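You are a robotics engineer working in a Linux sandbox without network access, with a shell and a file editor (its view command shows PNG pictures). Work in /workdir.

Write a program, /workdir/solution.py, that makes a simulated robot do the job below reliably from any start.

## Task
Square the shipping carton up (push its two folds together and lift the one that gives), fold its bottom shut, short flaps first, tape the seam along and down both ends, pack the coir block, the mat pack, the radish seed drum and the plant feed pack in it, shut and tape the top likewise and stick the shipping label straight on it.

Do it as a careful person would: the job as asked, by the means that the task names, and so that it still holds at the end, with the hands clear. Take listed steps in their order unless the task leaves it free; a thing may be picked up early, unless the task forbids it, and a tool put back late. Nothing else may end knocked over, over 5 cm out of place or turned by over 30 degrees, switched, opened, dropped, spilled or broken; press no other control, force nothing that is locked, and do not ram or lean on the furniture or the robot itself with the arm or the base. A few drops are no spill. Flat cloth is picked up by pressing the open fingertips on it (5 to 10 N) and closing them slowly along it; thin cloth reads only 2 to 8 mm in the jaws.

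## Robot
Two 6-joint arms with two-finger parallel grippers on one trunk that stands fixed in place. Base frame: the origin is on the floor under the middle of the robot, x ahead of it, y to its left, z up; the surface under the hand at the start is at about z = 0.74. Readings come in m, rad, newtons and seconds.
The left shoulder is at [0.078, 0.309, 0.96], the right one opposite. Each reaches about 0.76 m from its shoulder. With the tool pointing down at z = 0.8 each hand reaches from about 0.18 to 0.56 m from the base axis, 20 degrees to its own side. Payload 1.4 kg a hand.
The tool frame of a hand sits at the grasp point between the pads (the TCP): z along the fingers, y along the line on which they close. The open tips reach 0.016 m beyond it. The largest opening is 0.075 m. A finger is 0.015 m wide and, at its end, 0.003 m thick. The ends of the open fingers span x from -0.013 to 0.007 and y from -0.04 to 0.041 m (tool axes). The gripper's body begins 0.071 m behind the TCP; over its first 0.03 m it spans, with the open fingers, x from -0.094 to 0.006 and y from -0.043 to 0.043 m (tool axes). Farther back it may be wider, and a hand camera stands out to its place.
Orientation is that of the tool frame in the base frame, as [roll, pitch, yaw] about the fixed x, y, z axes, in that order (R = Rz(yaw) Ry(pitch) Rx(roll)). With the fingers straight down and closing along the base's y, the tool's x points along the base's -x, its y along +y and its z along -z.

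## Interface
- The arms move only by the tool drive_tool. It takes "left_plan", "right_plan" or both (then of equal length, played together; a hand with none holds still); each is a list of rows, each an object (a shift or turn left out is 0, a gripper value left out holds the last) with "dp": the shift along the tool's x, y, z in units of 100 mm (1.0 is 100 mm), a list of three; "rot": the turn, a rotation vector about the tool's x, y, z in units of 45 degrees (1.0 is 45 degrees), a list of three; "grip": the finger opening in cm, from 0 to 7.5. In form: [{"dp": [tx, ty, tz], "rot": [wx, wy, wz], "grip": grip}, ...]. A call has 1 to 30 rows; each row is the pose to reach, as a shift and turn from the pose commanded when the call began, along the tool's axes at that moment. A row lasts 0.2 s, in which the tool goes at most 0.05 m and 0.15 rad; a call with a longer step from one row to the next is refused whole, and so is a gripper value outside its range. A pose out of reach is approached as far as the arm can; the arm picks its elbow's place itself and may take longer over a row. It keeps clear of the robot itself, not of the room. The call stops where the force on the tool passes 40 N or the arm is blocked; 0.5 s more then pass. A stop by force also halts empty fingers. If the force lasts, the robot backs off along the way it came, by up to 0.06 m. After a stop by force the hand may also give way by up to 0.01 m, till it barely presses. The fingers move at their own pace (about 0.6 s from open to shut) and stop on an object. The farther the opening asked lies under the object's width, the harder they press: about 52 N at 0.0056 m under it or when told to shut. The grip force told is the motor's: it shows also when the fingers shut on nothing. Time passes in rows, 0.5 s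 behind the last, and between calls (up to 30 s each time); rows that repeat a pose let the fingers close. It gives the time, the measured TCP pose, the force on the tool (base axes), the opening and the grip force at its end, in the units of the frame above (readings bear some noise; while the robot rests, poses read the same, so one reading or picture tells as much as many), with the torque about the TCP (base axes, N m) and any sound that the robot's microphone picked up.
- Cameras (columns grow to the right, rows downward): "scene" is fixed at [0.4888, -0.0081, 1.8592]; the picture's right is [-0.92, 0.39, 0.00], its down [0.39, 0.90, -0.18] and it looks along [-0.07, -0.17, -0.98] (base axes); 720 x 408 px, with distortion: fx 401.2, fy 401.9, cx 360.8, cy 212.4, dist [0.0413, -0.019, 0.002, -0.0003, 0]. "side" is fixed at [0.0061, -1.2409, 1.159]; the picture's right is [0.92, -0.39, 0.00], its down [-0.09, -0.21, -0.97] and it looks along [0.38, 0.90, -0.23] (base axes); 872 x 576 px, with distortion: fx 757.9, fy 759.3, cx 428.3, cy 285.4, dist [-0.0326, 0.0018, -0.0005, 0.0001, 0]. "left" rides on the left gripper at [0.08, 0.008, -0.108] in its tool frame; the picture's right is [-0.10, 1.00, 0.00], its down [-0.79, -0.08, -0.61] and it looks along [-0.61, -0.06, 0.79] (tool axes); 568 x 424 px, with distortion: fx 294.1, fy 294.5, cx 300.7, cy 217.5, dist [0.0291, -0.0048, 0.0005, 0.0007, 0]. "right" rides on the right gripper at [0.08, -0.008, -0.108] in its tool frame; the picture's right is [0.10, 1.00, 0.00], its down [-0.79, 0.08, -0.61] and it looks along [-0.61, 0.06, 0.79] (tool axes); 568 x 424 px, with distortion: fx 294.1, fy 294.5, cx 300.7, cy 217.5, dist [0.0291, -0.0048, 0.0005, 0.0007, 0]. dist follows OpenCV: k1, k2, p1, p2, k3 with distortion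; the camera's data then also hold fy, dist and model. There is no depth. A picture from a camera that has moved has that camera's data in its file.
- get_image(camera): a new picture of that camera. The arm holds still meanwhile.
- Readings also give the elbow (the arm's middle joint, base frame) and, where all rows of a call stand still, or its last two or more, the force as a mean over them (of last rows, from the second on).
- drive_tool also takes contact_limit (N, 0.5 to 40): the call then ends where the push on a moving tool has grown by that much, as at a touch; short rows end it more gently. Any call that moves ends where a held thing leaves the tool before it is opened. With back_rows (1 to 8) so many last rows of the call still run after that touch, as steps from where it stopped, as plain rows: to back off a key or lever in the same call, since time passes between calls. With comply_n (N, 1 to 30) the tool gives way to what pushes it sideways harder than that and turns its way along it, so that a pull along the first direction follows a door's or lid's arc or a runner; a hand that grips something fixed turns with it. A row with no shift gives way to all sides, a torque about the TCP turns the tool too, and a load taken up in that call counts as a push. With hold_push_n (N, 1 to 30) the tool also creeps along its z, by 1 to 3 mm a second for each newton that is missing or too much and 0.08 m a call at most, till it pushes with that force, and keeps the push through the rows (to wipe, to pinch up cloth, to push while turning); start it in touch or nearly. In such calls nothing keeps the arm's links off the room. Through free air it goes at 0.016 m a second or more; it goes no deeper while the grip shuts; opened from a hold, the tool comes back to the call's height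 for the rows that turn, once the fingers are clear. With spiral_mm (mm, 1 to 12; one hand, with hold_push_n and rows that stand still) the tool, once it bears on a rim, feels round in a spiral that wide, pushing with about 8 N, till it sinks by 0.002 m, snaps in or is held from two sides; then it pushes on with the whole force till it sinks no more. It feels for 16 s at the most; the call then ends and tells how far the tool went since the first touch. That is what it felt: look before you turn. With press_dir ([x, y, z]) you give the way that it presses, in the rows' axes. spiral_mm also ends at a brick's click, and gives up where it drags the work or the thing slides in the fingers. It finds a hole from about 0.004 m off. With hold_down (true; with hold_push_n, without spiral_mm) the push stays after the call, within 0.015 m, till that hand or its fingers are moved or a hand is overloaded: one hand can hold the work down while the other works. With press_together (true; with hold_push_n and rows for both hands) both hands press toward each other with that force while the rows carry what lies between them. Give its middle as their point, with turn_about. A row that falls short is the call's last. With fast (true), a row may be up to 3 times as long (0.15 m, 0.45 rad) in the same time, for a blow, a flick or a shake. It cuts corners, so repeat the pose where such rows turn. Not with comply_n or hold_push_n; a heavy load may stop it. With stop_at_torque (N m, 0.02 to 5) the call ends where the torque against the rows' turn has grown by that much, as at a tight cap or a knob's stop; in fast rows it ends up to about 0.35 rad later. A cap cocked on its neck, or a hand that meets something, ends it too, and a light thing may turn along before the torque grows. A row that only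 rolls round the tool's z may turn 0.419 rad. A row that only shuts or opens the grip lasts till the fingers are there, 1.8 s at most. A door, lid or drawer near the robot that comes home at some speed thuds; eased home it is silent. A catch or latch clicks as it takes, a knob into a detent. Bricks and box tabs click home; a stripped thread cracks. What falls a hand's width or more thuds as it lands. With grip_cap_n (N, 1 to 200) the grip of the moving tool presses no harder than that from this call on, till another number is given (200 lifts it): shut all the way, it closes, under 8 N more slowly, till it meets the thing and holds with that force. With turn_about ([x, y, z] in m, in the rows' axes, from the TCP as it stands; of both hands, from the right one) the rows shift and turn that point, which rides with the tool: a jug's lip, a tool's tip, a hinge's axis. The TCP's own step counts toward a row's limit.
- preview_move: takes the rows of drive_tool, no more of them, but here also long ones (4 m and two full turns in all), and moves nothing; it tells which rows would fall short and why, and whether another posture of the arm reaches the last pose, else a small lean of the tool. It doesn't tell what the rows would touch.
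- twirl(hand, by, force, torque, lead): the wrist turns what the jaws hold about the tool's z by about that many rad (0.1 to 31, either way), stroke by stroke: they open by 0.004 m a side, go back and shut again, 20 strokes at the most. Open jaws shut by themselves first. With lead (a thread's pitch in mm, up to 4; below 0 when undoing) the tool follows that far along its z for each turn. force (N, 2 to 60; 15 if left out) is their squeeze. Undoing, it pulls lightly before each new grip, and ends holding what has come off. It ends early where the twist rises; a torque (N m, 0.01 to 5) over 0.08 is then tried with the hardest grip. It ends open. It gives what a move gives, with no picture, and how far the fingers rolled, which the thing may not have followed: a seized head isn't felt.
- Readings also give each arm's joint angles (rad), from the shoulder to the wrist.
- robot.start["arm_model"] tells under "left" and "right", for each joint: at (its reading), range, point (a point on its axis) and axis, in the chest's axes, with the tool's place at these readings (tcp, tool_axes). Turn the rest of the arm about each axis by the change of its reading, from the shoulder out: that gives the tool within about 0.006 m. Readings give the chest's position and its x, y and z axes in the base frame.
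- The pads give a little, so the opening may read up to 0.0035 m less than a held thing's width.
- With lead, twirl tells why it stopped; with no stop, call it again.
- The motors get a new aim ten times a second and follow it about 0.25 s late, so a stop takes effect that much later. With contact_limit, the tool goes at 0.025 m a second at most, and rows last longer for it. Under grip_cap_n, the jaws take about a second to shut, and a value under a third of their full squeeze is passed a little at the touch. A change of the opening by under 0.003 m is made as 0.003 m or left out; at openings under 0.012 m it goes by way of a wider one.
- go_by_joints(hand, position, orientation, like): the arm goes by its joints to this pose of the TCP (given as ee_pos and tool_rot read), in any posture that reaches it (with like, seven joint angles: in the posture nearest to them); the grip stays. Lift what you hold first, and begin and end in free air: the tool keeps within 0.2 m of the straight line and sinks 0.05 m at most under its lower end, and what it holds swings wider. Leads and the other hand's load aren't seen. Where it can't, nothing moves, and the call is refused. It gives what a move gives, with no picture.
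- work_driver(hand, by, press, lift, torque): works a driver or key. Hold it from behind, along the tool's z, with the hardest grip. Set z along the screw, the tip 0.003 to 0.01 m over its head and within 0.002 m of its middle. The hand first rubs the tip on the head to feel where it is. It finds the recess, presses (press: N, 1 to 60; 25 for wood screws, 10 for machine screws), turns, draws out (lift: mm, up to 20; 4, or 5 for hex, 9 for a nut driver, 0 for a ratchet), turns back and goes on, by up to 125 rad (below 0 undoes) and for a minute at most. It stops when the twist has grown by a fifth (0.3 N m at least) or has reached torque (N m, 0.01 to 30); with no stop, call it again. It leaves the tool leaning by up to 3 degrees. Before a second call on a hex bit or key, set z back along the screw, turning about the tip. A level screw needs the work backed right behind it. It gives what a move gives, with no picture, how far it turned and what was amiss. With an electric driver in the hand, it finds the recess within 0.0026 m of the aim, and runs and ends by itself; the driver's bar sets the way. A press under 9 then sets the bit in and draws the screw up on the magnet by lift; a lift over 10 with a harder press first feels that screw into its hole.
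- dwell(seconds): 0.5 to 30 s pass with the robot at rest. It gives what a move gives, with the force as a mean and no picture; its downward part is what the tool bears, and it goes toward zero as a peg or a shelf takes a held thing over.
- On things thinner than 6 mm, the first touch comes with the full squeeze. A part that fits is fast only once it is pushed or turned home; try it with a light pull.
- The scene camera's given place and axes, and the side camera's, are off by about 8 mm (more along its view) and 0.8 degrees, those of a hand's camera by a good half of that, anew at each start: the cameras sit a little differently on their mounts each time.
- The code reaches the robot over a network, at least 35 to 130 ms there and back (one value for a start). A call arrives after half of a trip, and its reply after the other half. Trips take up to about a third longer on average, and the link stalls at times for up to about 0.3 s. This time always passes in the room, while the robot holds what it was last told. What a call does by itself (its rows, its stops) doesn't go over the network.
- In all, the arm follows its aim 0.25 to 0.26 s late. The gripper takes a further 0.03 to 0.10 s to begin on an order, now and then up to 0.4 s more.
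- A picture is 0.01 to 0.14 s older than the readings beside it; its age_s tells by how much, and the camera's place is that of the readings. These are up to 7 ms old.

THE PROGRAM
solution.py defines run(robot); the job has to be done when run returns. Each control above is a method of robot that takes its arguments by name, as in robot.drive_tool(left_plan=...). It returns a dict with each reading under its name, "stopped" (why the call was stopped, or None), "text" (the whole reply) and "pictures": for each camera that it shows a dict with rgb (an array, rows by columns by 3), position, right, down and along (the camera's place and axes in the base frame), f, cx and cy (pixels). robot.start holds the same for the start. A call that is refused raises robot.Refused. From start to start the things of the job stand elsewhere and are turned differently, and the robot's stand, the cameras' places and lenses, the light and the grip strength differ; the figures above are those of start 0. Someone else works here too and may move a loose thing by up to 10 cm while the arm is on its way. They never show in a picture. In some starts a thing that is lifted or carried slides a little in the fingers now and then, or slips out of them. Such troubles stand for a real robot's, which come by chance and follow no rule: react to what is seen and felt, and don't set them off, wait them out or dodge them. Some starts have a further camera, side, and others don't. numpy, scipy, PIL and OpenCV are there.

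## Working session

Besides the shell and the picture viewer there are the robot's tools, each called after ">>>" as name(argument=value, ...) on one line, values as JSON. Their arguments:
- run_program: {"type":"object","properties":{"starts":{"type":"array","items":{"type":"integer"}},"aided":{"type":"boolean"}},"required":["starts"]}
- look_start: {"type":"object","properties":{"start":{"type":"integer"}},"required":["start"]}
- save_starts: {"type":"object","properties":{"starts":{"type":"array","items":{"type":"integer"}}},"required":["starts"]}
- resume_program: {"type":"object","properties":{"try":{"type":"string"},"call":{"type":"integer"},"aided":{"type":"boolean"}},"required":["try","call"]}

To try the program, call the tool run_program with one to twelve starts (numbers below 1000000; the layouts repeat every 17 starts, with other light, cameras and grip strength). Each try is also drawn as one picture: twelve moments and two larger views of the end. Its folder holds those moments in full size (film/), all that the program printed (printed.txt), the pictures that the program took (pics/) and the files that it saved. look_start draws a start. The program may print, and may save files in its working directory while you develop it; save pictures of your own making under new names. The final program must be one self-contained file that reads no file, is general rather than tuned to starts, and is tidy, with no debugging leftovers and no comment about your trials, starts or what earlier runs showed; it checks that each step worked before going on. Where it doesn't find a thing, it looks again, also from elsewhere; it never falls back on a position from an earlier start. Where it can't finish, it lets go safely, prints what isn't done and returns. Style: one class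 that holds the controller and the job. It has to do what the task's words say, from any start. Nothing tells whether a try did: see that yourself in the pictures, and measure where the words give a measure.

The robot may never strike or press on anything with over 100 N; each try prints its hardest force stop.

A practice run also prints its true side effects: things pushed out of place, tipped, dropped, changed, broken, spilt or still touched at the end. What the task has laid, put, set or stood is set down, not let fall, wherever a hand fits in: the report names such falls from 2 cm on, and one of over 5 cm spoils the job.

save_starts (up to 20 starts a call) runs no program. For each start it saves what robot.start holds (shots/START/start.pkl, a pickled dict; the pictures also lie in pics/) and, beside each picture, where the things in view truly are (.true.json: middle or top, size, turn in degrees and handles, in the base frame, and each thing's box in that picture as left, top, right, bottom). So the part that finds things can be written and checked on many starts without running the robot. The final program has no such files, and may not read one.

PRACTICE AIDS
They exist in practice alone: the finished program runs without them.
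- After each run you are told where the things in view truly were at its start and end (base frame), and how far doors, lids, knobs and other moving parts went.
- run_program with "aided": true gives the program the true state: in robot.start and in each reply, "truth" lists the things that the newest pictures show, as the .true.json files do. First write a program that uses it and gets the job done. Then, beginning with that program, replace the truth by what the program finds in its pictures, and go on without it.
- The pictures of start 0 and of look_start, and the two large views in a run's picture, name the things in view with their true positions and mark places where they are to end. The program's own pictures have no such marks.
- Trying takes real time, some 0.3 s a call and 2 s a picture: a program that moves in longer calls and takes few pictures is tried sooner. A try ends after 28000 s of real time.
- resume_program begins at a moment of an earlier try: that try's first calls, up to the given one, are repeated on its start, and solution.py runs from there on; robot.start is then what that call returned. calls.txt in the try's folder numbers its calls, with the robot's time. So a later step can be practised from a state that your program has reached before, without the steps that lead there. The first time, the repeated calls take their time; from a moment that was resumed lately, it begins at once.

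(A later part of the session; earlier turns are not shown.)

```bash
cd /workdir; sed -n 1,85p src/10_shapes.py; grep -n "def link_balls" -A22 src/00_geometry.py; grep -n "def cheapest" -A22 src/00_geometry.py
```

```text
# ---------------------------------------------------------------- the things

LENGTH, WIDTH, HEIGHT, CARD, FLAP = 0.21, 0.15, 0.101, 0.0035, 0.0765
WALLS = ("front", "right", "back", "left")
LONG, SHORT = WALLS[::2], WALLS[1::2]
GOODS = {"coir block": vec(0.085, 0.052, 0.032), "mat pack": vec(0.095, 0.05, 0.028),
         "radish seed drum": vec(0.05, 0.05, 0.044), "plant feed pack": vec(0.04, 0.04, 0.042)}
SLOTS = {"mat pack": (-0.066, -0.012), "coir block": (0.066, -0.015), "radish seed drum": (0, 0.028), "plant feed pack": (0, -0.034)}
ROLL, ROLLER, ROLLER_RADIUS = vec(0.125, 0.026, 0), vec(0.234, -0.034, 0), 0.012
GUN_BALLS = np.vstack([np.linspace((-0.05, 0, 0, 0.018), (0.06, 0, 0, 0.018), 4), (0.19, -0.01, 0, 0.029), (0.222, -0.028, 0, 0.028),
                       [(*ROLL + 0.03 * rot(Z, angle)[:, 0], 0.029) for angle in range(0, 360, 45)]])
WORKING_GRASP, GRASP_STIFFNESS = Way(0.035 * X, leaning(0, 10, 180)), 32
TABLE, LABEL, FEEDER = vec(0.7, 1.2), vec(0.114, 0.076), vec(0.118, 0.12, 0.075)


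def carton_plates(carton):
    """Walls and flaps in the carton's axes: x along the seam, y from bottom to top, z from front to back.

    Each plate has its x along the crease, its y toward the top and its z outward.
    """
    lean = WIDTH * vec(cos(carton.angle), 0, sin(carton.angle))
    corners = np.array([ZERO, LENGTH * X, LENGTH * X + lean, lean]) - (LENGTH * X + lean) / 2
    plates = {}
    for k, wall in enumerate(WALLS):
        a, b = corners[k], corners[(k + 1) % 4]
        axes = np.column_stack([unit(a - b), Y, np.cross(unit(a - b), Y)])
        middle, half = (a + b) / 2 + CARD / 2 * axes[:, 2], vec(norm(a - b) / 2, HEIGHT / 2 - 0.004 * (k % 2), CARD / 2)
        plates[wall] = Box(middle, half, axes)
        for end in (-1, 1):
            folded = axes @ rot(X, -end * carton.flaps.get((wall, end), 0))
            plates[wall, end] = Box(middle + end * (half[1] * Y + FLAP / 2 * folded[:, 1]),
                                    vec(half[0] - 0.003, FLAP / 2, CARD / 2), folded)
    return plates


def tape_track(at):
    """The roller's way up the far wall, along the seam and down the near wall, measured from the lid's middle.

    Gives the roller's axis, the way ahead, the way into the card and the lean of the gun's handle.
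    """
    end, radius = 0.0985, 0.022
    bend = radius * np.pi / 2
    R = rot(Y, np.interp(at, (-end - bend, -end, end, end + bend), (90, 0, 0, -90)))
    point = radius * R[:, 2] - np.clip(at, -end, end) * X - (0.008 + max(abs(at) - end - bend, 0)) * Z
    return point, -R[:, 0], -R[:, 2], np.interp(at, (-0.02, end + 0.02), (-5, 45))


def solid(thing):
    """Boxes that fill a thing. A carton has its origin in its middle, the gun in its handle, the rest on the table."""
    if thing.kind == "carton":
        boxes = carton_plates(thing).values()
        if thing.angle < 5:
            boxes = [Box(ZERO, vec((LENGTH + WIDTH) / 2, HEIGHT / 2 + FLAP, 0.006), EYE)]
    elif thing.kind == "gun":
        boxes = [Box(ZERO, vec(0.061, 0.011, 0.017), EYE), Box(ROLL, vec(0.05, 0.05, 0.029), EYE),
                 Box(vec(0.2, -0.02, 0), vec(0.048, 0.018, 0.029), rot(Z, -25))]
    elif thing.kind == "leaflet":
        boxes = [Box(vec(0.095, 0, 0.132), vec(0.163, 0.21, 0.004), rot(Y, -55)),
                 Box(vec(0.12, 0, 0.04), vec(0.075, 0.21, 0.04), EYE)]
    elif thing.kind == "feeder":
        boxes = [Box(0.0375 * Z, vec(0.06, 0.06, 0.0375), EYE), Box(vec(-0.07, 0, 0.075), vec(0.014, 0.038, 0.001), EYE)]
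    else:
        boxes = [Box(thing.size[2] / 2 * Z, thing.size / 2, EYE)]
    return placed(boxes, thing.p, thing.R)


def changed(thing, **changes):
    return Record(**{**vars(thing), **changes})


def cheapest(plan, choices, enough=0):
    """The cheapest of the plans that can be made for the choices, or the first one that is cheap enough."""
    plans, fault = [], Trouble("there is no room")
    for choice in choices:
        try:
            plans.append(plan(choice))
        except Trouble as trouble:
            fault = trouble
        if plans and plans[-1].cost < enough:
            break
    if not plans:
        raise fault
    return min(plans, key=lambda made: made.cost)
200:def link_balls(hand, grip):
201-    """Balls that fill the four links, each in its own axes; the fingers come last."""
202-    line, gap = np.linspace, grip / 2
203-    tool = [line((-0.044, 0, -0.172, 0.032), (-0.044, 0, -0.112, 0.032), 3),
204-            line((0.01, 0, -0.128, 0.007), (0.06, 0, -0.128, 0.007), 3), [(0.09, 0.008 * SIDE[hand], -0.124, 0.016)]]
205-    tool += [line((-0.08, y, -0.085, 0.016), (-0.008, y, -0.085, 0.016), 4) for y in (-0.028, 0.028)]
206-    for s in (-1, 1):
207-        tool += [line((-0.005, s * (gap + 0.011), -0.06, 0.013), (-0.08, s * (gap + 0.011), -0.06, 0.013), 3),
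208-                 line((-0.002, s * (gap + 0.007), -0.035, 0.009), (-0.053, s * (gap + 0.007), -0.037, 0.009), 3)]
209-    for s in (-1, 1):
210-        tool += [[(0.001, s * (gap + 0.004), -0.012, 0.006), (-0.029, s * (gap + 0.004), -0.012, 0.006),
211-                  (-0.002, s * (gap + 0.002), 0.011, 0.005)]]
212-    return [line((0, 0, 0.09, 0.042), (0, 0, 0.264, 0.046), 5),
213-            line((-0.06, 0, 0.02, 0.036), (-0.06, 0, 0.2, 0.032), 6),
214-            vec((0, -0.012, 0, 0.036), (0, 0.012, 0, 0.036), (-0.045, 0, 0.035, 0.026), (-0.068, 0, WRIST, 0.036)),
215-            np.vstack(tool)]
216-
217-
218-FINGER_BALLS = 6
```

```bash
cd /workdir; cat >> pk.py <<'E'
from collections import defaultdict
D=defaultdict(list)
for r in rows:
    s=eval(r[5]); D[(r[2],r[6].split()[0],*[int(x) for x in s[:4]],int(1000*s[4]),int(1000*s[5]))].append(r[0]+int(1000*s[5]))
for k in sorted(D): print(*k,':',*D[k])
E
python3 pk.py 0[89] 0
```

```text
199 [87, 83, 68, 19, 1]
coir  left 90 0 -5 12 28 13 : 14 14 13 12
coir  left 90 0 -5 12 28 20 : 19 19
coir  left 90 0 0 12 15 6 : 19 19 18 18 18 17 16 2
coir  left 90 0 0 12 15 20 : 22 21 20 19 19
coir  left 90 0 5 12 28 6 : 26 25 25 24 23 22 22 21
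coir  left 90 0 10 12 15 6 : 27 27 27 27 27 26 26 26 26 26 26 26 26 25 24 24 23
coir  left 90 0 10 12 15 30 : 31
coir  left 90 0 15 8 28 6 : 29
coir  right 90 0 0 12 15 20 : 20 18
coir  right 90 0 5 12 28 6 : 20
coir  right 90 0 10 12 15 6 : 21 20
mat p left 90 0 0 -8 28 13 : 12
mat p left 90 0 5 -12 28 6 : 28 26 26 26 26 26 26 26 26 26 25 25 25 25 25 25 25 25 24 24 23 23 23 22 22
mat p left 90 0 5 -12 28 13 : 27 26 24 24
mat p left 90 0 5 -12 28 20 : 26
mat p left 90 0 10 -12 15 6 : 30 30 29 28 27 26 26 25
mat p left 90 0 10 -12 15 13 : 31 29
mat p right 90 0 0 -12 15 13 : 24 23 20
mat p right 90 0 5 -12 28 6 : 29 29 29 28 25
mat p right 90 0 10 -12 15 6 : 27
plant left 90 0 0 0 0 13 : 13 12
plant left 90 0 0 4 0 13 : 13
plant left 90 20 -5 8 0 6 : 8
plant left 90 20 0 0 0 13 : 11
plant right 90 -20 0 0 0 13 : 13 13 12 12 12 12 12 12 11 11 11 10
plant right 90 0 0 0 0 13 : 35 14 13 13 13 12 12 11 11 11 11 11
plant right 90 20 0 -4 0 13 : 11
plant right 90 20 0 0 0 13 : 15 14 13 13 13 13 13 13 13 13 13 12 12 12 12 12 12 11 11
radis left 0 -20 -5 -12 0 6 : 5 5 5 4
radis left 0 -20 0 -8 0 13 : 12 12 12 12
radis left 0 -20 0 -8 0 20 : 18 18 17
radis left 270 40 0 0 0 13 : 11
radis left 270 40 0 4 0 13 : 10
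radis right 180 20 -5 12 0 6 : 4 3 2 2 2
radis right 180 20 0 8 0 13 : 12 12 11 11 11 11
radis right 180 20 0 8 0 20 : 18
radis right 270 -40 0 -4 0 13 : 14 13 12 12 11 11
radis right 270 -40 0 0 0 6 : 55
radis right 270 -40 0 0 0 13 : 13 13 13 13 12 12 12 12 12 12 11 11 11 11 10 9 5
```

```bash
cd /workdir; cat off.py | head -70; cat ed.py; cat mk; cat fin
```

```text
"""offline helpers: from off import *"""
import glob,os,json,sys
os.chdir('/workdir')
exec(compile(''.join(open(f).read() for f in sorted(glob.glob('src/[0-8]*.py')))+open('dev.py').read(),'/workdir/lib.py','exec'))
os.system('rm -f v/a.png; cat src/[0-8]*.py dev.py > lib.py')
np.set_printoptions(precision=3,suppress=True,linewidth=200)
def log(*a): QUIET or print(*[np.round(x,3).tolist() if isinstance(x,(np.ndarray,float)) else x for x in a])
def load(f):
    v,st=pickle.loads(zlib.decompress(open(f,'rb').read())); s=Packer.__new__(Packer); vars(s).update(st)
    for a in s.arms.values(): a.error=np.r_[a.error,0][:13]
    v.open=v.open.astype(np.float32); v.tints=relative_tints(v,s.table_z); v.maps={}; v.nearness=0*v.open; up(s); v.warmth=warmth(v.rgb); s.rehearsal=None
    return s,v
def views(d,cam=''): return sorted(glob.glob(f'runs/{d}/view*{cam}.pk'))
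def shot(n):
    return Packer(Record(start=pickle.load(open(f'shots/{n}/start.pkl','rb'))))
def truth(n): return {t['name']:t for f in glob.glob(f'shots/{n}/pics/*.true.json') for t in json.load(open(f))['things']}
def mont(ims,cols,w,out='v/a.png'):
    ims=[cv2.resize(i,(w,int(i.shape[0]*w/i.shape[1])),interpolation=cv2.INTER_AREA if w<i.shape[1] else cv2.INTER_CUBIC) for i in ims]; h=max(i.shape[0] for i in ims)
    ims=[np.pad(i,((0,h-i.shape[0]),(0,0),(0,0))) for i in ims]; ims+=[ims[0]*0]*(-len(ims)%cols)
    cv2.imwrite(out,np.vstack([np.hstack(ims[i:i+cols]) for i in range(0,len(ims),cols)])[...,::-1])
def masked(v):
    im=v.rgb.copy(); cv2.drawContours(im,cv2.findContours(v.open.astype(np.uint8),cv2.RETR_LIST,cv2.CHAIN_APPROX_NONE)[0],-1,(0,255,255),1); return im
def dots(im,P,col=(255,0,0),r=1):
    for p in np.reshape(P,(-1,2)): cv2.circle(im,np.round(p*16).astype(int).tolist(),int(r*16),col,-1,cv2.LINE_AA,4)
    return im
def text(im,t): cv2.putText(im,str(t),(4,22),0,0.7,(255,255,0),2); return im
def scene(n):
    """a Dev controller for a layout, filled from truth, arms stowed"""
    s=shot(n); s.__class__=Dev; T={k.replace('shipping carton ',''):t for k,t in truth(n).items()}
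    s.robot=Record(T=T,fake=True); s.things={k:true_thing(T,k) for k in LOOKS if true_thing(T,k)}; s.table_z=min(t['foot_top_z'][0] for t in T.values() if 'foot_top_z' in t)
    for h in SIDE: s.arms[h].q=vec(-75*DEG,-.35,2,.9,np.pi/2,0)
    return s
SCENES=pickle.load(open('scenes.pk','rb'))
def full(n):
    s=shot(n); s.table_z,th=SCENES[n]; s.things=dict(th); s.table=s.things.pop('table')
    for h in SIDE: s.arms[h].q=vec(-75*DEG,-.35,2,.9,np.pi/2,0)
    return s
def mark(r,n):
    _,name,st,T=pickle.loads(zlib.decompress(open(glob.glob(f'runs/{r}*/mark_{n}.pk')[0],'rb').read())); s=Packer.__new__(Packer); vars(s).update(st); s.T=T; up(s); return s
def marks(r):
    import re
    return sorted(int(re.findall(r'mark_(\d+)',f)[0]) for f in glob.glob(f'runs/{r}/mark_*.pk'))
def up(s):
    for k,t in s.things.items(): t.size=getattr(t,'size',GOODS.get(k))
    if isinstance(s.packed,set): s.packed={}
    s.fallen=getattr(s,'fallen',set()); s.moved=getattr(s,'moved',set())
def drymark(n,text,k=0):
    b=[x for x in open(f'/tmp/dry/{n}/log.txt').read().split('\n== ')[1:] if text in x][k]
    _,name,st,T=pickle.loads(zlib.decompress(open(f'/tmp/dry/{n}/mark_{b.split()[0]}.pk','rb').read())); s=Packer.__new__(Packer); vars(s).update(st); up(s); return s
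import glob
def sub(old,new,n=1):
    F=[f for f in glob.glob('/workdir/src/*.py')+['/workdir/dev.py'] if old in open(f).read()]
    c=sum(open(f).read().count(old) for f in F)
    if c!=n: print('!!! MATCHES',c,old[:70]); return
    for f in F: t=open(f).read(); open(f,'w').write(t.replace(old,new))
def put(name,new):
    """replaces a whole def"""
    import re
    for f in glob.glob('/workdir/src/*.py'):
        t=open(f).read(); m=re.search(r'^( *)def '+name+r'\(.*\n((\1 .*)?\n)*',t,re.M)
        if m:
            old=m.group(0).rstrip('\n'); new=new.strip('\n')
            open(f,'w').write(t.replace(old,new) if new else t.replace(m.group(0),'')); return
    print('!!! NO DEF',name)
#!/bin/bash
# mk STARTS|- job files : builds the dev solution.py and dry-runs it
cd /workdir; cat src/[0-8]*.py > lib.py; cat lib.py dev.py ${@:2} > solution.py; [ $1 = - ] && python3 -m py_compile solution.py || ./dry.py $1 2>&1 | tail -${TAIL:-6}
#!/bin/bash
# builds the final solution.py
cd /workdir; cat src/*.py | grep -vE '^\s*(log\(|self\.pic\(|self\.lab\(|self\.mark\()' > solution.py; python3 -m py_compile solution.py; wc solution.py
```

```bash
cd /workdir; export OMP_NUM_THREADS=1; python3 - <<'E'
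from ed import *
sub("line((0.01, 0, -0.128, 0.007), (0.06, 0, -0.128, 0.007), 3)","line((0.01, 0, -0.128, 0.007), (0.07, 0, -0.128, 0.007), 7)")
sub("R=R[np.argmax(true_inverse(p, R, hand, self.arms[hand].error)[1] > 0.15)])","R=R[np.minimum(true_inverse(p, R, hand, self.arms[hand].error)[1], 0.15).argmax()])")
E
cat > a.py <<'E'
from off import *
import re,off
for r in ('098_start83','098_start57','097_start34','094_start49','097_start48'):
    L=open(glob.glob(f'runs/{r}/log.txt')[0]).read()
    ms=re.findall(r'== (\d+) .*\n(?:   .*\n)*>> packing the (.*)',L)
    seen=set()
    for n,name in ms:
        if name in seen: continue
        seen.add(name)
        s=mark(r,int(n)); s.rehearsal=None; lid=s.lid(); slot=vec(*lid.at(*SLOTS[name],0)[:2],s.table_z); out=[]
        for h in SIDE:
            off.log=lambda *a: out.append(a[1])
            try: b=s.slot_pose(h,name,slot); out.append(f'c{b.cost:.1f} g{b.gap*1000:.0f} r{b.room:.2f} |')
            except Trouble as t: out.append('- |')
        print(r[9:],name[:4],*out)
E
python3 a.py | sed 's/\.0\b//g; s/, /,/g'
```

```text
83 mat  [90,0,15,-12,0.028,0.006] c12.2 g-4 r0.30 | [90,0,-5,-12,0.028,0.013] c11 g-3 r0.42 |
83 coir [90,0,10,12,0.028,0.006] c10.4 g-2 r0.06 | [90,0,0,12,0.028,0.02] c6.2 g2 r0.35 |
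83 radi [0,-20,10,-12,0,0.02] c5.1 g4 r0.09 | [270,-40,0,0,0,0.006] c4.6 g2 r0.18 |
83 plan [90,20,0,4,0,0.013] c1.2 g8 r0.11 | [90,0,0,0,0,0.013] c0.9 g8 r0.39 |
57 mat  [90,0,15,-12,0.028,0.006] c10.2 g-2 r0.45 | [90,0,-5,-12,0.028,0.02] c10.2 g-2 r0.36 |
57 coir [90,0,5,12,0.028,0.03] c6.7 g4 r0.17 | [90,0,0,12,0.028,0.03] c6.2 g4 r0.24 |
57 radi [0,-20,-5,-12,0,0.006] c2.2 g5 r0.16 | [270,-40,0,0,0,0.013] c2.4 g6 r0.29 |
57 plan [90,40,-5,0,0,0.013] c1.7 g7 r0.15 | [90,0,0,0,0,0.013] c2.1 g5 r0.34 |
34 mat  [90,0,15,-12,0.028,0.006] c9.8 g-2 r0.36 | [90,0,-5,-12,0.028,0.02] c5.7 g2 r0.35 |
34 coir [90,0,15,8,0.028,0.006] c14.1 g-5 r0.08 | [90,0,0,12,0.015,0.02] c8 g0 r0.28 |
34 radi [270,20,5,-12,0,0.02] c5.1 g3 r0.12 | [180,20,0,8,0,0.013] c1.9 g6 r0.53 |
34 plan [90,40,-5,4,0,0.013] c1.5 g8 r0.20 | [90,0,0,0,0,0.013] c1.5 g6 r0.36 |
49 mat  [90,0,15,-12,0.028,0.006] c11.1 g-3 r0.12 | [90,0,-5,-12,0.028,0.02] c6.2 g2 r0.47 |
49 coir - | [90,0,0,12,0.028,0.02] c6.2 g2 r0.43 |
49 radi [270,20,0,-12,0,0.006] c10.7 g-2 r0.07 | [180,20,0,8,0,0.013] c1.3 g8 r0.62 |
49 plan [90,20,0,12,0,0.013] c2.1 g6 r0.13 | [90,0,0,0,0,0.013] c0.8 g9 r0.45 |
48 mat  [90,0,15,-12,0.028,0.006] c8.5 g-1 r0.53 | [90,0,-5,-12,0.028,0.02] c7.6 g0 r0.25 |
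48 coir [90,0,5,12,0.028,0.03] c6.2 g5 r0.38 | [90,0,5,12,0.028,0.03] c6.2 g5 r0.29 |
48 radi [0,-20,0,-8,0,0.02] c2 g10 r0.26 | [270,-40,0,0,0,0.013] c1.9 g7 r0.20 |
48 plan [90,0,0,0,0,0.013] c1.3 g7 r0.19 | [90,0,0,0,0,0.013] c1.3 g7 r0.25 |
```

```bash
cd /workdir; export OMP_NUM_THREADS=1; python3 - <<'E'
from ed import *
sub("line((0.01, 0, -0.128, 0.007), (0.07, 0, -0.128, 0.007), 7)","line((-0.01, 0, -0.128, 0.007), (0.07, 0, -0.128, 0.007), 9)")
E
python3 a.py | sed 's/\.0\b//g; s/, /,/g' | grep -v plan; grep -n "def leaning" -A8 src/00_geometry.py
```

```text
83 mat  [90,0,10,-12,0.028,0.03] c15.2 g-3 r0.07 | [90,0,-5,-12,0.028,0.013] c11 g-3 r0.42 |
83 coir [90,0,15,12,0.015,0.03] c11.5 g1 r0.03 | [90,0,0,12,0.028,0.02] c6.2 g2 r0.35 |
83 radi [0,-20,10,-12,0,0.02] c5.1 g4 r0.09 | [270,-40,0,0,0,0.006] c4.6 g2 r0.18 |
57 mat  [90,0,10,-12,0.015,0.006] c13.3 g-4 r0.30 | [90,0,-5,-12,0.028,0.02] c10.2 g-2 r0.36 |
57 coir [90,0,5,12,0.028,0.03] c6.7 g4 r0.17 | [90,0,0,12,0.028,0.03] c6.2 g4 r0.24 |
57 radi [0,-20,-5,-12,0,0.006] c2.2 g5 r0.16 | [270,-40,0,0,0,0.013] c2.4 g6 r0.29 |
34 mat  [90,0,5,-8,0.015,0.006] c12.1 g-4 r0.17 | [90,0,-5,-12,0.028,0.02] c5.7 g2 r0.35 |
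34 coir [90,0,15,8,0.028,0.006] c14.1 g-5 r0.08 | [90,0,0,12,0.015,0.02] c8 g0 r0.28 |
34 radi [270,20,5,-12,0,0.02] c5.1 g3 r0.12 | [180,20,0,8,0,0.013] c1.9 g6 r0.53 |
49 mat  [90,0,15,-8,0.028,0.03] c16.4 g-4 r0.18 | [90,0,-5,-12,0.028,0.02] c6.2 g2 r0.47 |
49 coir - | [90,0,0,12,0.028,0.02] c6.2 g2 r0.43 |
49 radi [270,20,0,-12,0,0.006] c10.7 g-2 r0.07 | [180,20,0,8,0,0.013] c1.3 g8 r0.62 |
48 mat  [90,0,0,-12,0.028,0.02] c9.9 g-1 r0.16 | [90,0,-5,-12,0.028,0.02] c7.6 g0 r0.25 |
48 coir [90,0,5,12,0.028,0.03] c6.2 g5 r0.38 | [90,0,5,12,0.028,0.03] c6.2 g5 r0.29 |
48 radi [0,-20,0,-8,0,0.02] c2 g10 r0.26 | [270,-40,0,0,0,0.013] c1.9 g7 r0.20 |
115:def leaning(way, tilt, roll):
116-    """Tool axes with the fingers tilted from straight down toward a heading; roll is the heading of the gripper's back."""
117-    return rot(Z, way) @ rot(Y, -np.asarray(tilt)) @ rot(Z, roll - way) @ DOWN
118-
119-
120-def by_tip(point, R, grip=None, push=ZERO):
121-    return Way(point - R @ TIP, R, grip, push)
122-
123-
```

```bash
cd /workdir; export OMP_NUM_THREADS=1; grep -n "def lid" -A10 src/*.py | cut -d- -f3- ; cat > b.py <<'E'
from off import *
s=mark('098_start83',431); lid=s.lid(); print(lid.p[2]-s.table_z)
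for name,pose,obs in (('mat pack',(90,0,5,-12,.028),25),('mat pack',(90,0,10,-12,.015),28),('mat pack',(90,0,0,-12,.015),22),('coir block',(90,0,0,12,.015),18),('coir block',(90,0,5,12,.028),23),('coir block',(90,0,10,12,.015),26),('coir block',(90,0,15,8,.028),29),('coir block',(90,0,-5,12,.028),-13),('mat pack',(90,0,0,-8,.028),-12),('plant feed pack',(90,0,0,0,0),-11),('radish seed drum',(0,-20,-5,-12,0),-4),('radish seed drum',(270,-40,0,0,0),-9)):
    yaw,skew,tilt,sway,offset=pose; size=GOODS[name]; slot=vec(*lid.at(*SLOTS[name],0)[:2],s.table_z)
    R=lid.R@leaning(yaw+skew,tilt,yaw+skew)@rot(X,sway); p=slot+(2*CARD+size[2]/2)*Z+R@(offset*X+(0.009-size[2]/2)*Z-TIP)
    o=[]
    for w in (0,0.015,-0.015):
        B=np.linspace((-0.01,w,-0.121),(0.106,w,-0.121),59); b=(p+B@R.T-lid.p)@lid.R
        d=np.abs((np.abs(b[:,:2])-vec(LENGTH,WIDTH)/2-0.002).max(1)); k=d.argmin(); o+=[round(1000*B[k,0]),round(1000*(FLAP-b[k,2])),round(1000*d[k]),'|']
    print(name[:4],pose,obs,*o)
E
python3 b.py
```

```text
src/60_carton.py:191:    def lid(self):
        """The upper face of the standing carton: its middle, and axes along the seam (away), to its left and up."""
        carton = self.things["carton"]
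        yaw = wrap(heading(carton.R[:, 0]) + 45, 180) - 45
        p, R = carton.p + (HEIGHT + CARD) / 2 * Z, rot(Z, yaw)
        return Record(p=p, R=R, yaw=yaw, end=1 if carton.R[2, 1] > 0 else -1, at=lambda *local: p + R @ vec(*local))

    def wall_toward(self, way):
        carton = self.things["carton"]
        return max(WALLS, key=lambda wall: way @ carton.R @ carton_plates(carton)[wall].axes[:, 2])

0.10245224008677634
mat  (90, 0, 5, -12, 0.028) 25 24 29 0 | 24 26 1 | 24 32 0 |
mat  (90, 0, 10, -12, 0.015) 28 26 33 1 | 24 30 1 | 26 37 0 |
mat  (90, 0, 0, -12, 0.015) 22 48 24 0 | 48 21 0 | 48 27 0 |
coir (90, 0, 0, 12, 0.015) 18 46 20 1 | 46 23 1 | 46 17 1 |
coir (90, 0, 5, 12, 0.028) 23 20 25 0 | 20 28 1 | 20 22 0 |
coir (90, 0, 10, 12, 0.015) 26 22 29 0 | 22 32 1 | 22 26 1 |
coir (90, 0, 15, 8, 0.028) 29 -2 30 1 | -2 32 0 | -4 28 1 |
coir (90, 0, -5, 12, 0.028) -13 44 14 0 | 44 17 0 | 44 11 0 |
mat  (90, 0, 0, -8, 0.028) -12 34 22 1 | 36 20 1 | 36 24 1 |
plan (90, 0, 0, 0, 0) -11 40 7 1 | 40 7 1 | 40 7 1 |
radi (0, -20, -5, -12, 0) -4 106 -1 7 | 106 -4 12 | 106 2 2 |
radi (270, -40, 0, 0, 0) -9 62 5 0 | 74 5 0 | 50 5 0 |
```

```bash
cd /workdir; export OMP_NUM_THREADS=1; python3 - <<'E'
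from ed import *
put('slot_pose','''
    def slot_pose(self, hand, name):
        """How the hand gets lowest over a place in the carton: the opening is hardly larger than it, and its camera's bracket meets a flap."""
        lid, size = self.lid(), self.things[name].size
        oblong = size[0] > 0.07
        yaw, skew, tilt, sway, offset, outward = grid((90, 270) if oblong else range(0, 360, 90), (0,) if oblong else range(-40, 41, 10), range(-15, 16, 5),
                                                      range(-12, 13, 4), (0.015, 0.022, 0.028) if oblong else (0,), (1,) if oblong else (0.8, 1, 1.2))
        R = lid.R @ leaning(yaw + skew, tilt, yaw + skew) @ rot(X, sway)
        slots = vec(*lid.at(SLOTS[name][0], 0, 0)[:2], self.table_z + 2 * CARD) + np.outer(outward * SLOTS[name][1], lid.R[:, 1])
        p = slots + size[2] / 2 * Z + apply(R, offset[:, None] * X + (0.009 - size[2] / 2) * Z - TIP)
        bracket = (p[:, None] + np.linspace((-0.01, 0, -0.123), (0.106, 0, -0.123), 30) @ np.swapaxes(R, 1, 2) - lid.p) @ lid.R
        over_flap = np.abs((np.abs(bracket[..., :2]) - vec(LENGTH, WIDTH) / 2).max(-1)) < 0.004
        fall = np.max(FLAP - bracket[..., 2], 1, where=over_flap, initial=0.005)
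        p = p + fall[:, None] * Z
        best = self.rate(hand, p[:, None] + vec(0.014, 0.035, 0.065)[:, None] * Z, np.repeat(R[:, None], 3, 1), size[1] + 0.004,
                         (fall / 0.015) ** 2 + (sway / 20) ** 2 + (tilt / 20) ** 2 + (skew / 60) ** 2 + 10 * (outward - 1) ** 2,
                         ignore=(name, "arm"), ample=0.012, spare=0.12)[0]
        k = best.index
        log('   slot', [round(a[k].item(), 3) for a in (yaw, skew, tilt, sway, offset, fall, outward)])
        return changed(best, tilt=tilt[k], offset=offset[k], low=Way(p[k], R[k]), slot=slots[k])
''')
E
sed -i 's/s.slot_pose(h,name,slot)/s.slot_pose(h,name)/' a.py; python3 a.py | sed 's/\.0\b//g; s/, /,/g'
```

```text
83 mat  [90,0,15,-12,0.022,0.034,1] c15.1 g-3 r0.18 | [90,0,-5,-12,0.028,0.016,1] c9 g-1 r0.41 |
83 coir [90,0,15,12,0.015,0.03,1] c11 g2 r0.04 | [90,0,-5,12,0.028,0.012,1] c4.9 g3 r0.25 |
83 radi [0,-20,10,-12,0,0.023,1] c3.7 g12 r0.07 | [270,-40,5,0,0,0.009,1] c1.7 g7 r0.14 |
83 plan [90,20,0,4,0,0.005,1] c0.3 g14 r0.14 | [90,0,0,0,0,0.005,1] c0.1 g14 r0.42 |
57 mat  [90,0,5,-12,0.028,0.029,1] c12.3 g-2 r0.12 | [90,0,-5,-12,0.022,0.018,1] c8.8 g-1 r0.34 |
57 coir [90,0,0,12,0.028,0.021,1] c5.1 g4 r0.08 | [90,0,0,12,0.028,0.021,1] c4.7 g4 r0.27 |
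57 radi [0,-20,0,-8,0,0.007,0.8] c1.4 g9 r0.12 | [180,10,0,12,0,0.009,1] c1.2 g9 r0.56 |
57 plan [90,0,0,4,0,0.008,1] c0.3 g14 r0.16 | [90,0,0,0,0,0.008,1] c0.3 g14 r0.35 |
34 mat  [90,0,10,-12,0.028,0.033,1] c9.2 g3 r0.13 | [90,0,-5,-12,0.028,0.018,1] c5.6 g3 r0.36 |
34 coir [90,0,15,12,0.022,0.032,1] c10.3 g1 r0.13 | [90,0,-5,12,0.022,0.015,1] c5.8 g2 r0.19 |
34 radi [270,20,5,-12,0,0.012,1.2] c2 g9 r0.11 | [180,0,0,12,0,0.008,1] c0.7 g11 r0.59 |
34 plan [90,10,0,8,0,0.008,1] c0.5 g14 r0.15 | [90,0,0,0,0,0.006,1] c0.2 g14 r0.39 |
49 mat  [90,0,15,-8,0.022,0.032,1] c15.7 g-4 r0.14 | [90,0,-10,-12,0.028,0.008,1] c5 g2 r0.37 |
49 coir - | [90,0,-5,12,0.028,0.013,1] c5.1 g2 r0.33 |
49 radi [270,20,0,-12,0,0.005,1] c9.6 g-2 r0.07 | [180,20,0,8,0,0.005,1] c0.5 g11 r0.65 |
49 plan [90,20,0,12,0,0.007,1] c0.7 g14 r0.15 | [90,0,0,0,0,0.005,1] c0.1 g14 r0.48 |
48 mat  [90,0,0,-12,0.015,0.022,1] c7.7 g1 r0.12 | [90,0,-10,-12,0.028,0.009,1] c6.4 g1 r0.12 |
48 coir [90,0,0,12,0.028,0.019,1] c4.4 g4 r0.27 | [90,0,0,12,0.028,0.019,1] c4.4 g4 r0.20 |
48 radi [0,-20,0,-8,0,0.005,1] c0.6 g10 r0.31 | [180,20,0,8,0,0.005,1] c0.7 g9 r0.42 |
48 plan [90,0,0,0,0,0.006,1] c0.2 g13 r0.22 | [90,0,0,0,0,0.006,1] c0.2 g13 r0.27 |
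```

```bash
cd /workdir; export OMP_NUM_THREADS=1; python3 - <<'E'
from ed import *
sub('''        p = p + fall[:, None] * Z
        best = self.rate(hand, p[:, None] + vec(0.014, 0.035, 0.065)[:, None] * Z, np.repeat''','''        heights = fall[:, None] + (0.014, 0.035, 0.06)
        best = self.rate(hand, p[:, None] + heights[..., None] * Z, np.repeat''')
sub("low=Way(p[k], R[k]), slot=slots[k])","low=Way(p[k] + min(fall[k], 0.012) * Z, R[k]), slot=slots[k])")
put('pack','''
    def pack(self, name):
        """Sets one of the goods in its place in the carton or, if it lies awkwardly for that, somewhere handier first."""
        good = self.things[name]

        def plan(hand):
            put = self.slot_pose(hand, name)
            with suppress(Trouble):
                pinch = self.pinch(hand, name, put.offset, put.tilt, 12)
                if pinch.cost < 3 + 2 * self.tries[f"packing the {name}"]:
                    return Record(cost=put.cost + pinch.cost, hand=hand, put=put, pinch=pinch)
            return Record(cost=put.cost + 10 + 10 * norm(good.p - arm_foot(hand)), hand=hand, pinch=None)

        best = cheapest(plan, SIDE)
        log('   pack', best.hand, best.cost, best.pinch and (round(best.put.cost, 1), round(best.put.gap, 3), round(best.put.room, 2), round(best.pinch.gap, 3)))
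        if best.pinch:
            self.stow(OTHER[best.hand], outward=20)
            self.pick(name, best.pinch)
            self.lower_in(best.hand, best.put, changed(good, p=best.put.slot, R=self.lid().R @ rot(Z, 90)))
        else:
            self.relocate(name, best.hand)

    def lower_in(self, hand, put, place):
        high, entry = put.ways[-1], self.raised(hand, put.low, HEIGHT + FLAP + 0.005)
        self.travel(**{hand: entry})
        self.confirm("carton", hand)
        self.move(0.08, **{hand: high})
        self.settle(hand)
        self.move(0.04, **{hand: put.low})
        caught = self.pose(hand).p[2] > put.low.p[2] + 0.028 and self.tries[f"packing the {place.kind}"] < 6
        if not caught:
            self.release(hand, place, 0.01)
        self.move(0.08, **{hand: [high, entry]})
        if caught:
            raise Trouble("the hand does not get down into the carton")
''')
sub('''            for name in SLOTS:
                if end > 0 and name in self.things:
                    self.zones.clear()
''','''            for name in SLOTS:
                if name in self.things and self.in_carton(self.things[name].p):
                    self.packed[name] = self.things.pop(name)
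                if name in self.things and end > 0:
                    self.zones.clear()
''')
E
grep -n "packed" src/*.py dev.py | cut -c1-170
```

```text
src/30_control.py:26:        self.packed, self.tries, self.seed = {}, Counter(), 0
src/50_find.py:7:        others = [box for other, thing in (self.things | self.packed).items() if name not in (other, "carton") for box in solid(thing)]
src/80_job.py:104:                    self.packed[name] = self.things.pop(name)
src/80_job.py:143:            print("The carton is packed, taped and labelled.")
src/80_job.py:145:            left = {"the bottom": -1 not in self.taped, **{f"packing the {name}": name not in self.packed for name in GOODS},
```

```bash
cd /workdir; export OMP_NUM_THREADS=1; python3 - <<'E'
from ed import *
sub('''            self.release(hand, place, 0.01)
        self.move(0.08''','''            self.release(hand, place, 0.01)
            self.packed[place.kind] = self.things.pop(place.kind)
        self.move(0.08''')
E
sed -i 's#s/0\\.(\[0-9\])/.\\1/g#s/\\b0\\.([0-9])/.\\1/g#' Q; ./Q 098_start52 'moving the radish' 'xxxx' | grep -v "park\|squaring\|guesses\|   carton" | head -60 | cut -c1-150
```

```text
>> moving the radish seed drum aside
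   relocate right [.525,-.55,.737] 11.946 8.034 .01
195 R 692,-97,814 e-3,0,0 r1 F-13,-5,2 g75
   confirm radi .98/1.0 err -8,-5,2 -0
TROUBLE the right hand cannot reach that far relocate:1919 pick:1827 move:684 <genexpr>:684 state:677
199 L 420,143,893 e-1,-1,-4 r0 F2,1,2 g0 R 695,-98,820 e1,-1,2 r0 F9,1,-2 g75
200 L 420,143,893 e-1,-1,-5 r1 F-3,0,2 g15
201 L 418,143,932 e-3,-1,-5 r1 F-1,0,-5 g15
202 L 416,142,931 e-2,0,-1 r1 F-1,1,3 g15 R 695,-98,820 e0,0,0 r0 F10,3,-2 g75
203 R 695,-98,820 e0,0,0 r0 F11,3,-1 g75
204 R 694,-100,848 e-1,-2,-12 r1 F2,0,-5 g75
205 L 308,383,1022 e-1,-3,2 r0 F4,1,4 g15
206 R 313,-397,1029 e-4,0,1 r1 F4,-1,4 g75
207 L 414,161,914 e0,1,-2 r1 F-10,-1,-2 g0
208 R 424,-143,893 e-1,1,0 r1 F-8,-1,0 g0
== 214 moving the radish seed drum aside
>> moving the radish seed drum aside
   relocate right [.525,-.55,.737] 17.823 11.16 .011
215 R 708,-106,811 e-2,-1,2 r0 F-10,-4,3 g73
   confirm radi .99/1.0 err -5,-6,3 -0
219 R 739,-81,779 e3,0,6 r1 F-16,-6,3 g73
220 R 732,-84,769 e-3,-3,-4 r1 F-2,-1,2 g73
221 R 730,-86,765 e-5,-4,-8 r1 F-2,-2,3 g0
222 R 730,-86,765 e-5,-4,-8 r1 F-3,-1,2 g75
TROUBLE the radish seed drum is not in the fingers relocate:1919 pick:1828 grasp:1819
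NEAR recover:2187 {'r:table': 3}
223 L 413,160,915 e-1,0,-1 r1 F-10,0,-2 g0 R 732,-86,767 e2,0,2 r0 F6,1,-1 g75
224 L 413,159,915 e-1,0,-1 r1 F-9,0,-1 g15
225 L 414,159,951 e0,-1,-5 r1 F0,0,-5 g15
NEAR recover:2187 {'r:table': 3}
226 L 416,158,949 e1,-1,-1 r0 F-9,1,-1 g15 R 737,-85,775 e5,1,8 r1 F-12,-4,2 g75
227 R 736,-85,774 e4,1,7 r1 F-12,-3,2 g75
228 R 728,-88,792 e-4,-2,-15 r1 F17,4,-4 g75
229 L 307,385,1023 e-2,-1,3 r1 F5,1,4 g15
230 R 314,-399,1030 e-3,-2,2 r0 F5,0,3 g75
231 L 414,157,906 e-3,1,-2 r1 F-10,-1,-1 g0
232 R 426,-135,894 e-1,-1,-1 r1 F-9,-1,-1 g0
238 L 120,550,1019 e0,0,2 r1 F2,3,4 g0
239 R 127,-570,1030 e0,2,2 r0 F3,-5,4 g0
241 R 546,-101,928 e-1,1,1 r0 F-10,-8,-3 g0
== 244 moving the radish seed drum aside
>> moving the radish seed drum aside
   relocate right [.525,-.55,.737] 30.328 17.004 -.004
245 R 709,-89,807 e-2,-3,0 r1 F1,0,3 g75
   confirm radi .98/1.0 err -7,2,3 0
TROUBLE the right hand cannot reach that far relocate:1919 pick:1827 move:684 <genexpr>:684 state:677
249 L 119,549,1021 e-1,0,2 r0 F1,2,3 g0 R 707,-89,806 e-2,-1,-3 r1 F9,4,-4 g75
250 L 119,549,1022 e-1,-1,3 r1 F2,3,3 g15
251 L 120,551,1054 e0,1,-6 r1 F-2,-4,-6 g15
252 L 120,552,1051 e0,1,-3 r1 F-2,0,4 g15 R 705,-90,802 e-2,-1,-4 r1 F7,3,-2 g75
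253 R 705,-90,802 e-2,-1,-4 r1 F10,3,-3 g75
254 R 705,-92,835 e-3,-2,-11 r1 F-2,0,-5 g75
255 L 308,383,1024 e-1,-3,3 r1 F2,3,4 g15
256 R 316,-397,1031 e-1,0,3 r1 F5,-1,2 g75
257 L 414,163,914 e-1,1,-4 r1 F-10,0,-1 g0
258 R 408,-144,911 e-5,-2,-2 r1 F-9,-1,0 g0
== 264 moving the radish seed drum aside
>> moving the radish seed drum aside
   relocate right [.525,-.55,.737] 53.113 29.404 -.014
265 R 712,-76,807 e-3,-1,0 r1 F-11,-4,4 g73
```

```bash
cd /workdir; for r in 098_start69 097_start18; do ./Q $r 'moving the radish' | grep -v "park\|squaring\|guesses\|   carton" | head -12 | cut -c1-150; done; python3 - <<'E'
from off import *
for n in sorted(SCENES):
    z,th=SCENES[n]
    o=[]
    for k in GOODS:
        p=th[k].p; h='left' if p[1]>0 else 'right'; d=norm((p-arm_foot(h))[:2])
        if d>0.63: o.append(f'{k[:4]} {p[0]:.3f},{p[1]:.3f} d{d:.3f}')
    if o: print(n,*o)
E
```

```text
>> moving the radish seed drum aside
   relocate right [.525,-.55,.742] 14.829 8.936 .01
198 R 703,-111,818 e-1,-1,2 r0 F-12,-4,2 g73
   confirm radi .99/1.0 err -10,-6,3 0
TROUBLE the right hand cannot reach that far relocate:1919 pick:1827 move:684 <genexpr>:684 state:677
202 L 418,156,920 e-1,-1,0 r0 F6,2,0 g0 R 705,-112,821 e0,-1,1 r0 F-3,-1,-1 g73
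203 L 418,156,920 e0,-1,0 r0 F8,1,1 g15
204 L 417,156,957 e-1,-1,-3 r1 F0,0,-4 g15
205 L 415,156,956 e-2,-1,-1 r1 F-2,1,1 g15 R 706,-113,820 e0,-2,-1 r0 F8,2,-2 g73
206 R 706,-113,820 e0,-2,-1 r0 F7,1,-2 g73
207 R 704,-113,846 e-1,-2,-14 r1 F0,0,-4 g73
208 L 318,388,1021 e-1,-3,2 r0 F5,0,5 g15
>> moving the radish seed drum aside
   relocate right [.525,-.55,.737] 12.379 6.717 .01
194 R 701,-100,812 e-3,-2,2 r1 F-13,-4,3 g73
   confirm radi .97/1.0 err -11,-5,2 -0
TROUBLE the right hand cannot reach that far relocate:1905 pick:1813 move:683 <genexpr>:683 state:676
198 L 420,146,903 e-1,0,-1 r0 F8,2,0 g0 R 701,-101,813 e-1,-1,-2 r0 F9,2,-2 g73
199 L 420,147,902 e-1,1,-2 r0 F-1,0,0 g15
200 L 420,146,939 e-1,0,-4 r1 F0,1,-4 g15
201 L 419,146,939 e-1,0,0 r1 F-8,-1,-1 g15 R 700,-102,811 e-1,-1,-2 r0 F11,2,-3 g73
202 R 700,-102,811 e-1,-1,-2 r0 F10,2,-2 g73
203 R 699,-102,839 e-2,-1,-14 r1 F0,0,-4 g73
204 L 319,391,1018 e0,-1,1 r1 F4,0,4 g15
0 mat  0.630,0.001 d0.644
1 coir 0.695,0.125 d0.659 radi 0.747,-0.077 d0.722 plan 0.726,-0.174 d0.678
4 coir 0.650,0.048 d0.642
6 coir 0.769,0.169 d0.721 plan 0.718,-0.171 d0.671
10 plan 0.705,-0.201 d0.653
11 mat  0.650,0.020 d0.653 plan 0.670,-0.480 d0.636
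12 mat  0.620,0.005 d0.633
15 radi 0.702,0.031 d0.696 plan 0.730,-0.052 d0.714
```

```bash
cd /workdir; export OMP_NUM_THREADS=1; grep -n "^def inverse" -A32 src/00_geometry.py | cut -d- -f2-; cat > b.py <<'E'
from off import *
s=mark('098_start52',marks('098_start52')[0]); ms=marks('098_start52'); print(ms)
s=mark('098_start52',[m for m in ms if m<196][-1]); s.rehearsal=None
for k,t in s.things.items(): print(k,t.p,round(heading(t.R[:,0])))
hand='right'; foot=arm_foot(hand); g=s.things['radish seed drum']; az=heading(g.p-foot)
for sense in (1,-1):
  for tilt in (87,81,72):
    o=[]
    for alpha in (0,10,20,30,40):
        yaw=az+sense*(90+alpha); R=leaning(yaw-90*sense,tilt,yaw-(63+tilt)*sense)
        d=np.arange(0.6,0.8,0.002); place=vec(*foot[:2],s.table_z)+d[:,None]*rot(Z,az)[:,0]
        edge=place+rot(Z,yaw)@vec(-0.025,-0.018*sense,0.02); p=edge-R@vec(0.007,-0.0375*sense,0.016)
        q,room=true_inverse(p,R+0*p[...,None],hand,s.arms[hand].error); ok=np.flatnonzero(room>0.03)
        o.append((round(d[ok[-1]],3).item(),round(s.clearance(hand,s.balls(hand,q[ok[-1]],0.075),('table',),('arm',*s.things)),3).item()) if len(ok) else None)
    print(sense,tilt,o)
E
python3 b.py
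```

```text
146:def inverse(p, R, hand):
    """Joint angles for tool poses, and the room left to the nearest limit (below 0: out of reach)."""
    side = SIDE[hand]
    w = p - R @ HAND - arm_foot(hand)
    azimuth = np.arctan2(w[..., 1], w[..., 0])
    local = rot(Z, -azimuth / DEG) @ R
    sway = np.arcsin(np.clip(-local[..., 1, 2], -1, 1))
    pitch = (np.arctan2(local[..., 0, 2], local[..., 2, 2]) + 0.5) % (2 * np.pi) - 0.5
    rest = rot(X, -sway / DEG) @ rot(Y, -pitch / DEG) @ local
    out = np.hypot(w[..., 0], w[..., 1]) - 0.02 - WRIST * np.sin(pitch)
    up = w[..., 2] - WRIST * np.cos(pitch)
    span, fore = np.hypot(out, up), norm(FOREARM)
    bend = np.arccos(np.clip((span ** 2 - UPPER_ARM ** 2 - fore ** 2) / (2 * UPPER_ARM * fore), -1, 1))
    shoulder = np.arctan2(out, up) - np.arctan2(fore * np.sin(bend), UPPER_ARM + fore * np.cos(bend))
    elbow = bend + np.arctan2(-FOREARM[0], FOREARM[2])
    q = np.stack([-side * azimuth, shoulder, elbow, pitch - shoulder - elbow, np.pi / 2 - side * sway,
                  -side * np.arctan2(rest[..., 1, 0], rest[..., 0, 0])], -1)
    return q, np.minimum(np.minimum(q - Q_LOW, Q_HIGH - q).min(-1), 10 * (UPPER_ARM + fore - span))


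def joint_torques(q, hand, point, force):
    """What the joints must give for a force at a point that is given in the tool's axes."""
    (shoulder, upper), (elbow, _), (knuckle, wrist), (p, tool) = links(q, hand)
    side, across, hub = SIDE[hand], upper[:, 1], knuckle + WRIST * wrist[:, 2]
    axes = np.array([-side * Z, across, across, across, -side * wrist[:, 0], -side * tool[:, 2]])
    pivots = np.array([arm_foot(hand), shoulder, elbow, knuckle, hub, hub])
    return np.cross(axes, p + tool @ point - pivots) @ force


def reading_shift(q, hand, error):
    """The part of the readings' error that is a plain shift; it fades as the arm stretches."""
    out = error[6] * np.cos(q[..., 0]) - SIDE[hand] * error[7] * np.sin(q[..., 0])
    kept = np.clip(0.028 * (q[..., 2] - 0.38 - 7 * out + error[12]) / (np.abs(out) + 1e-6), 0, 1)
[82, 103, 133, 152, 173, 194, 214, 244, 264, 294, 314, 344]
leaflet [0.775 0.054 0.737] 14
carton [0.491 0.    0.745] -74
feeder [0.425 0.38  0.737] 16
gun [ 0.566 -0.405  0.766] 19
radish seed drum [ 0.742 -0.073  0.737] 121
mat pack [0.35  0.5   0.737] -145
coir block [0.5   0.525 0.737] -18
plant feed pack [ 0.45  -0.325  0.737] -94
1 87 [(0.748, 0.0), (0.734, 0.0), (0.714, 0.0), (0.69, 0.0), (0.662, 0.0)]
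1 81 [(0.746, 0.006), (0.732, 0.006), (0.716, 0.006), (0.694, 0.006), (0.668, 0.006)]
1 72 [(0.734, 0.016), (0.724, 0.016), (0.708, 0.016), (0.69, 0.016), (0.666, 0.016)]
-1 87 [(0.748, 0.012), (0.734, 0.012), (0.714, 0.012), (0.69, 0.012), (0.662, 0.012)]
-1 81 [(0.746, 0.019), (0.732, 0.019), (0.716, 0.019), (0.694, 0.019), (0.668, 0.019)]
-1 72 [(0.734, 0.027), (0.724, 0.027), (0.708, 0.027), (0.69, 0.027), (0.666, 0.027)]
```

```bash
cd /workdir; ./Q 098_start74 'moving the coir' 'xxxx' | grep -E "steer|confirm|relocate|TROUBLE|#|NEAR" | cut -c1-150 | head -40; cat dev.py | grep -n "def mark" -A14 | cut -c1-200
```

```text
   steer 62.644 .045 .022 [.779,.294,.741] 102.615
   confirm coir .98/1.0 err -5,-15,-5 -8
NEAR steer:1889 {'l:coir': -7}
   steer 61.937 .051 .009 [.745,.347,.741] 121.937
   confirm coir .97/1.0 err -7,-13,-4 -0
NEAR steer:1889 {'l:coir': -9}
   steer 61.543 .322 .016 [.762,.293,.741] -76.826
   confirm coir 1.00/1.0 err 1,-8,-2 -0
   steer 63.305 .253 .01 [.768,.239,.741] -92.121
   confirm coir .95/1.0 err 6,-13,-3 2
   steer 62.859 .046 .008 [.753,.299,.741] 108.35
   confirm coir 1.00/1.0 err -2,-7,-2 0
NEAR steer:1889 {'l:coir': -7}
   steer 65.131 .038 .005 [.754,.169,.741] -95.213
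   confirm coir 1.00/1.0 err 0,-6,-2 -1
   steer 62.062 .263 .01 [.731,.123,.741] -112.753
   confirm coir 1.00/1.0 err 12,-17,-4 5
   steer 64.435 .045 .0 [.726,.252,.741] 111.316
NEAR steer:1886 {'l:feed': 0}
   confirm coir 1.00/1.0 err -4,-7,-3 1
NEAR steer:1889 {'l:feed': -14,'l:coir': -6}
   steer 62.311 .629 .006 [.73,.194,.741] -89.349
   confirm coir .93/1.0 err 8,-16,-5 3
NEAR steer:1889 {'l:feed': -5}
97:    def mark(s, name):
98-        if 'side' in s.robot.start['pictures'] or getattr(s, '_side', 0): s._side = 1; s.pic('side')
99-        log('==', s.robot.n, name); open(f'mark_{s.robot.n}.pk', 'wb').write(zlib.compress(pickle.dumps((s.robot.n, name, s.state(), s.robot.T))))
100-        if globals().get('STOP', '~') in name: raise SystemError('stop')
101-def run(robot):
102-    t0 = time.time(); spy = Spy(robot); C = globals().get('Dry', Dev)
103-    try:
104-        if 'STATE' in globals():
105-            s = C.__new__(C); spy.n, name, st, T = pickle.loads(zlib.decompress(STATE)); vars(s).update(globals().get('NEW', {}) | st); s.robot = spy; spy.T = T
106-            if spy.fake:
107-                for h in SIDE: robot.setp(h, *s.arms[h].command); robot.st[h + '_finger_gap'] = s.gap(h)
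108-            if s.work: s.zones['work'] = s.rehearse(Packer.closing_steps, s.work)
109-            else: s.plan_work()
110-            s.work_on(); s.stow(*SIDE)
111-        else:
```

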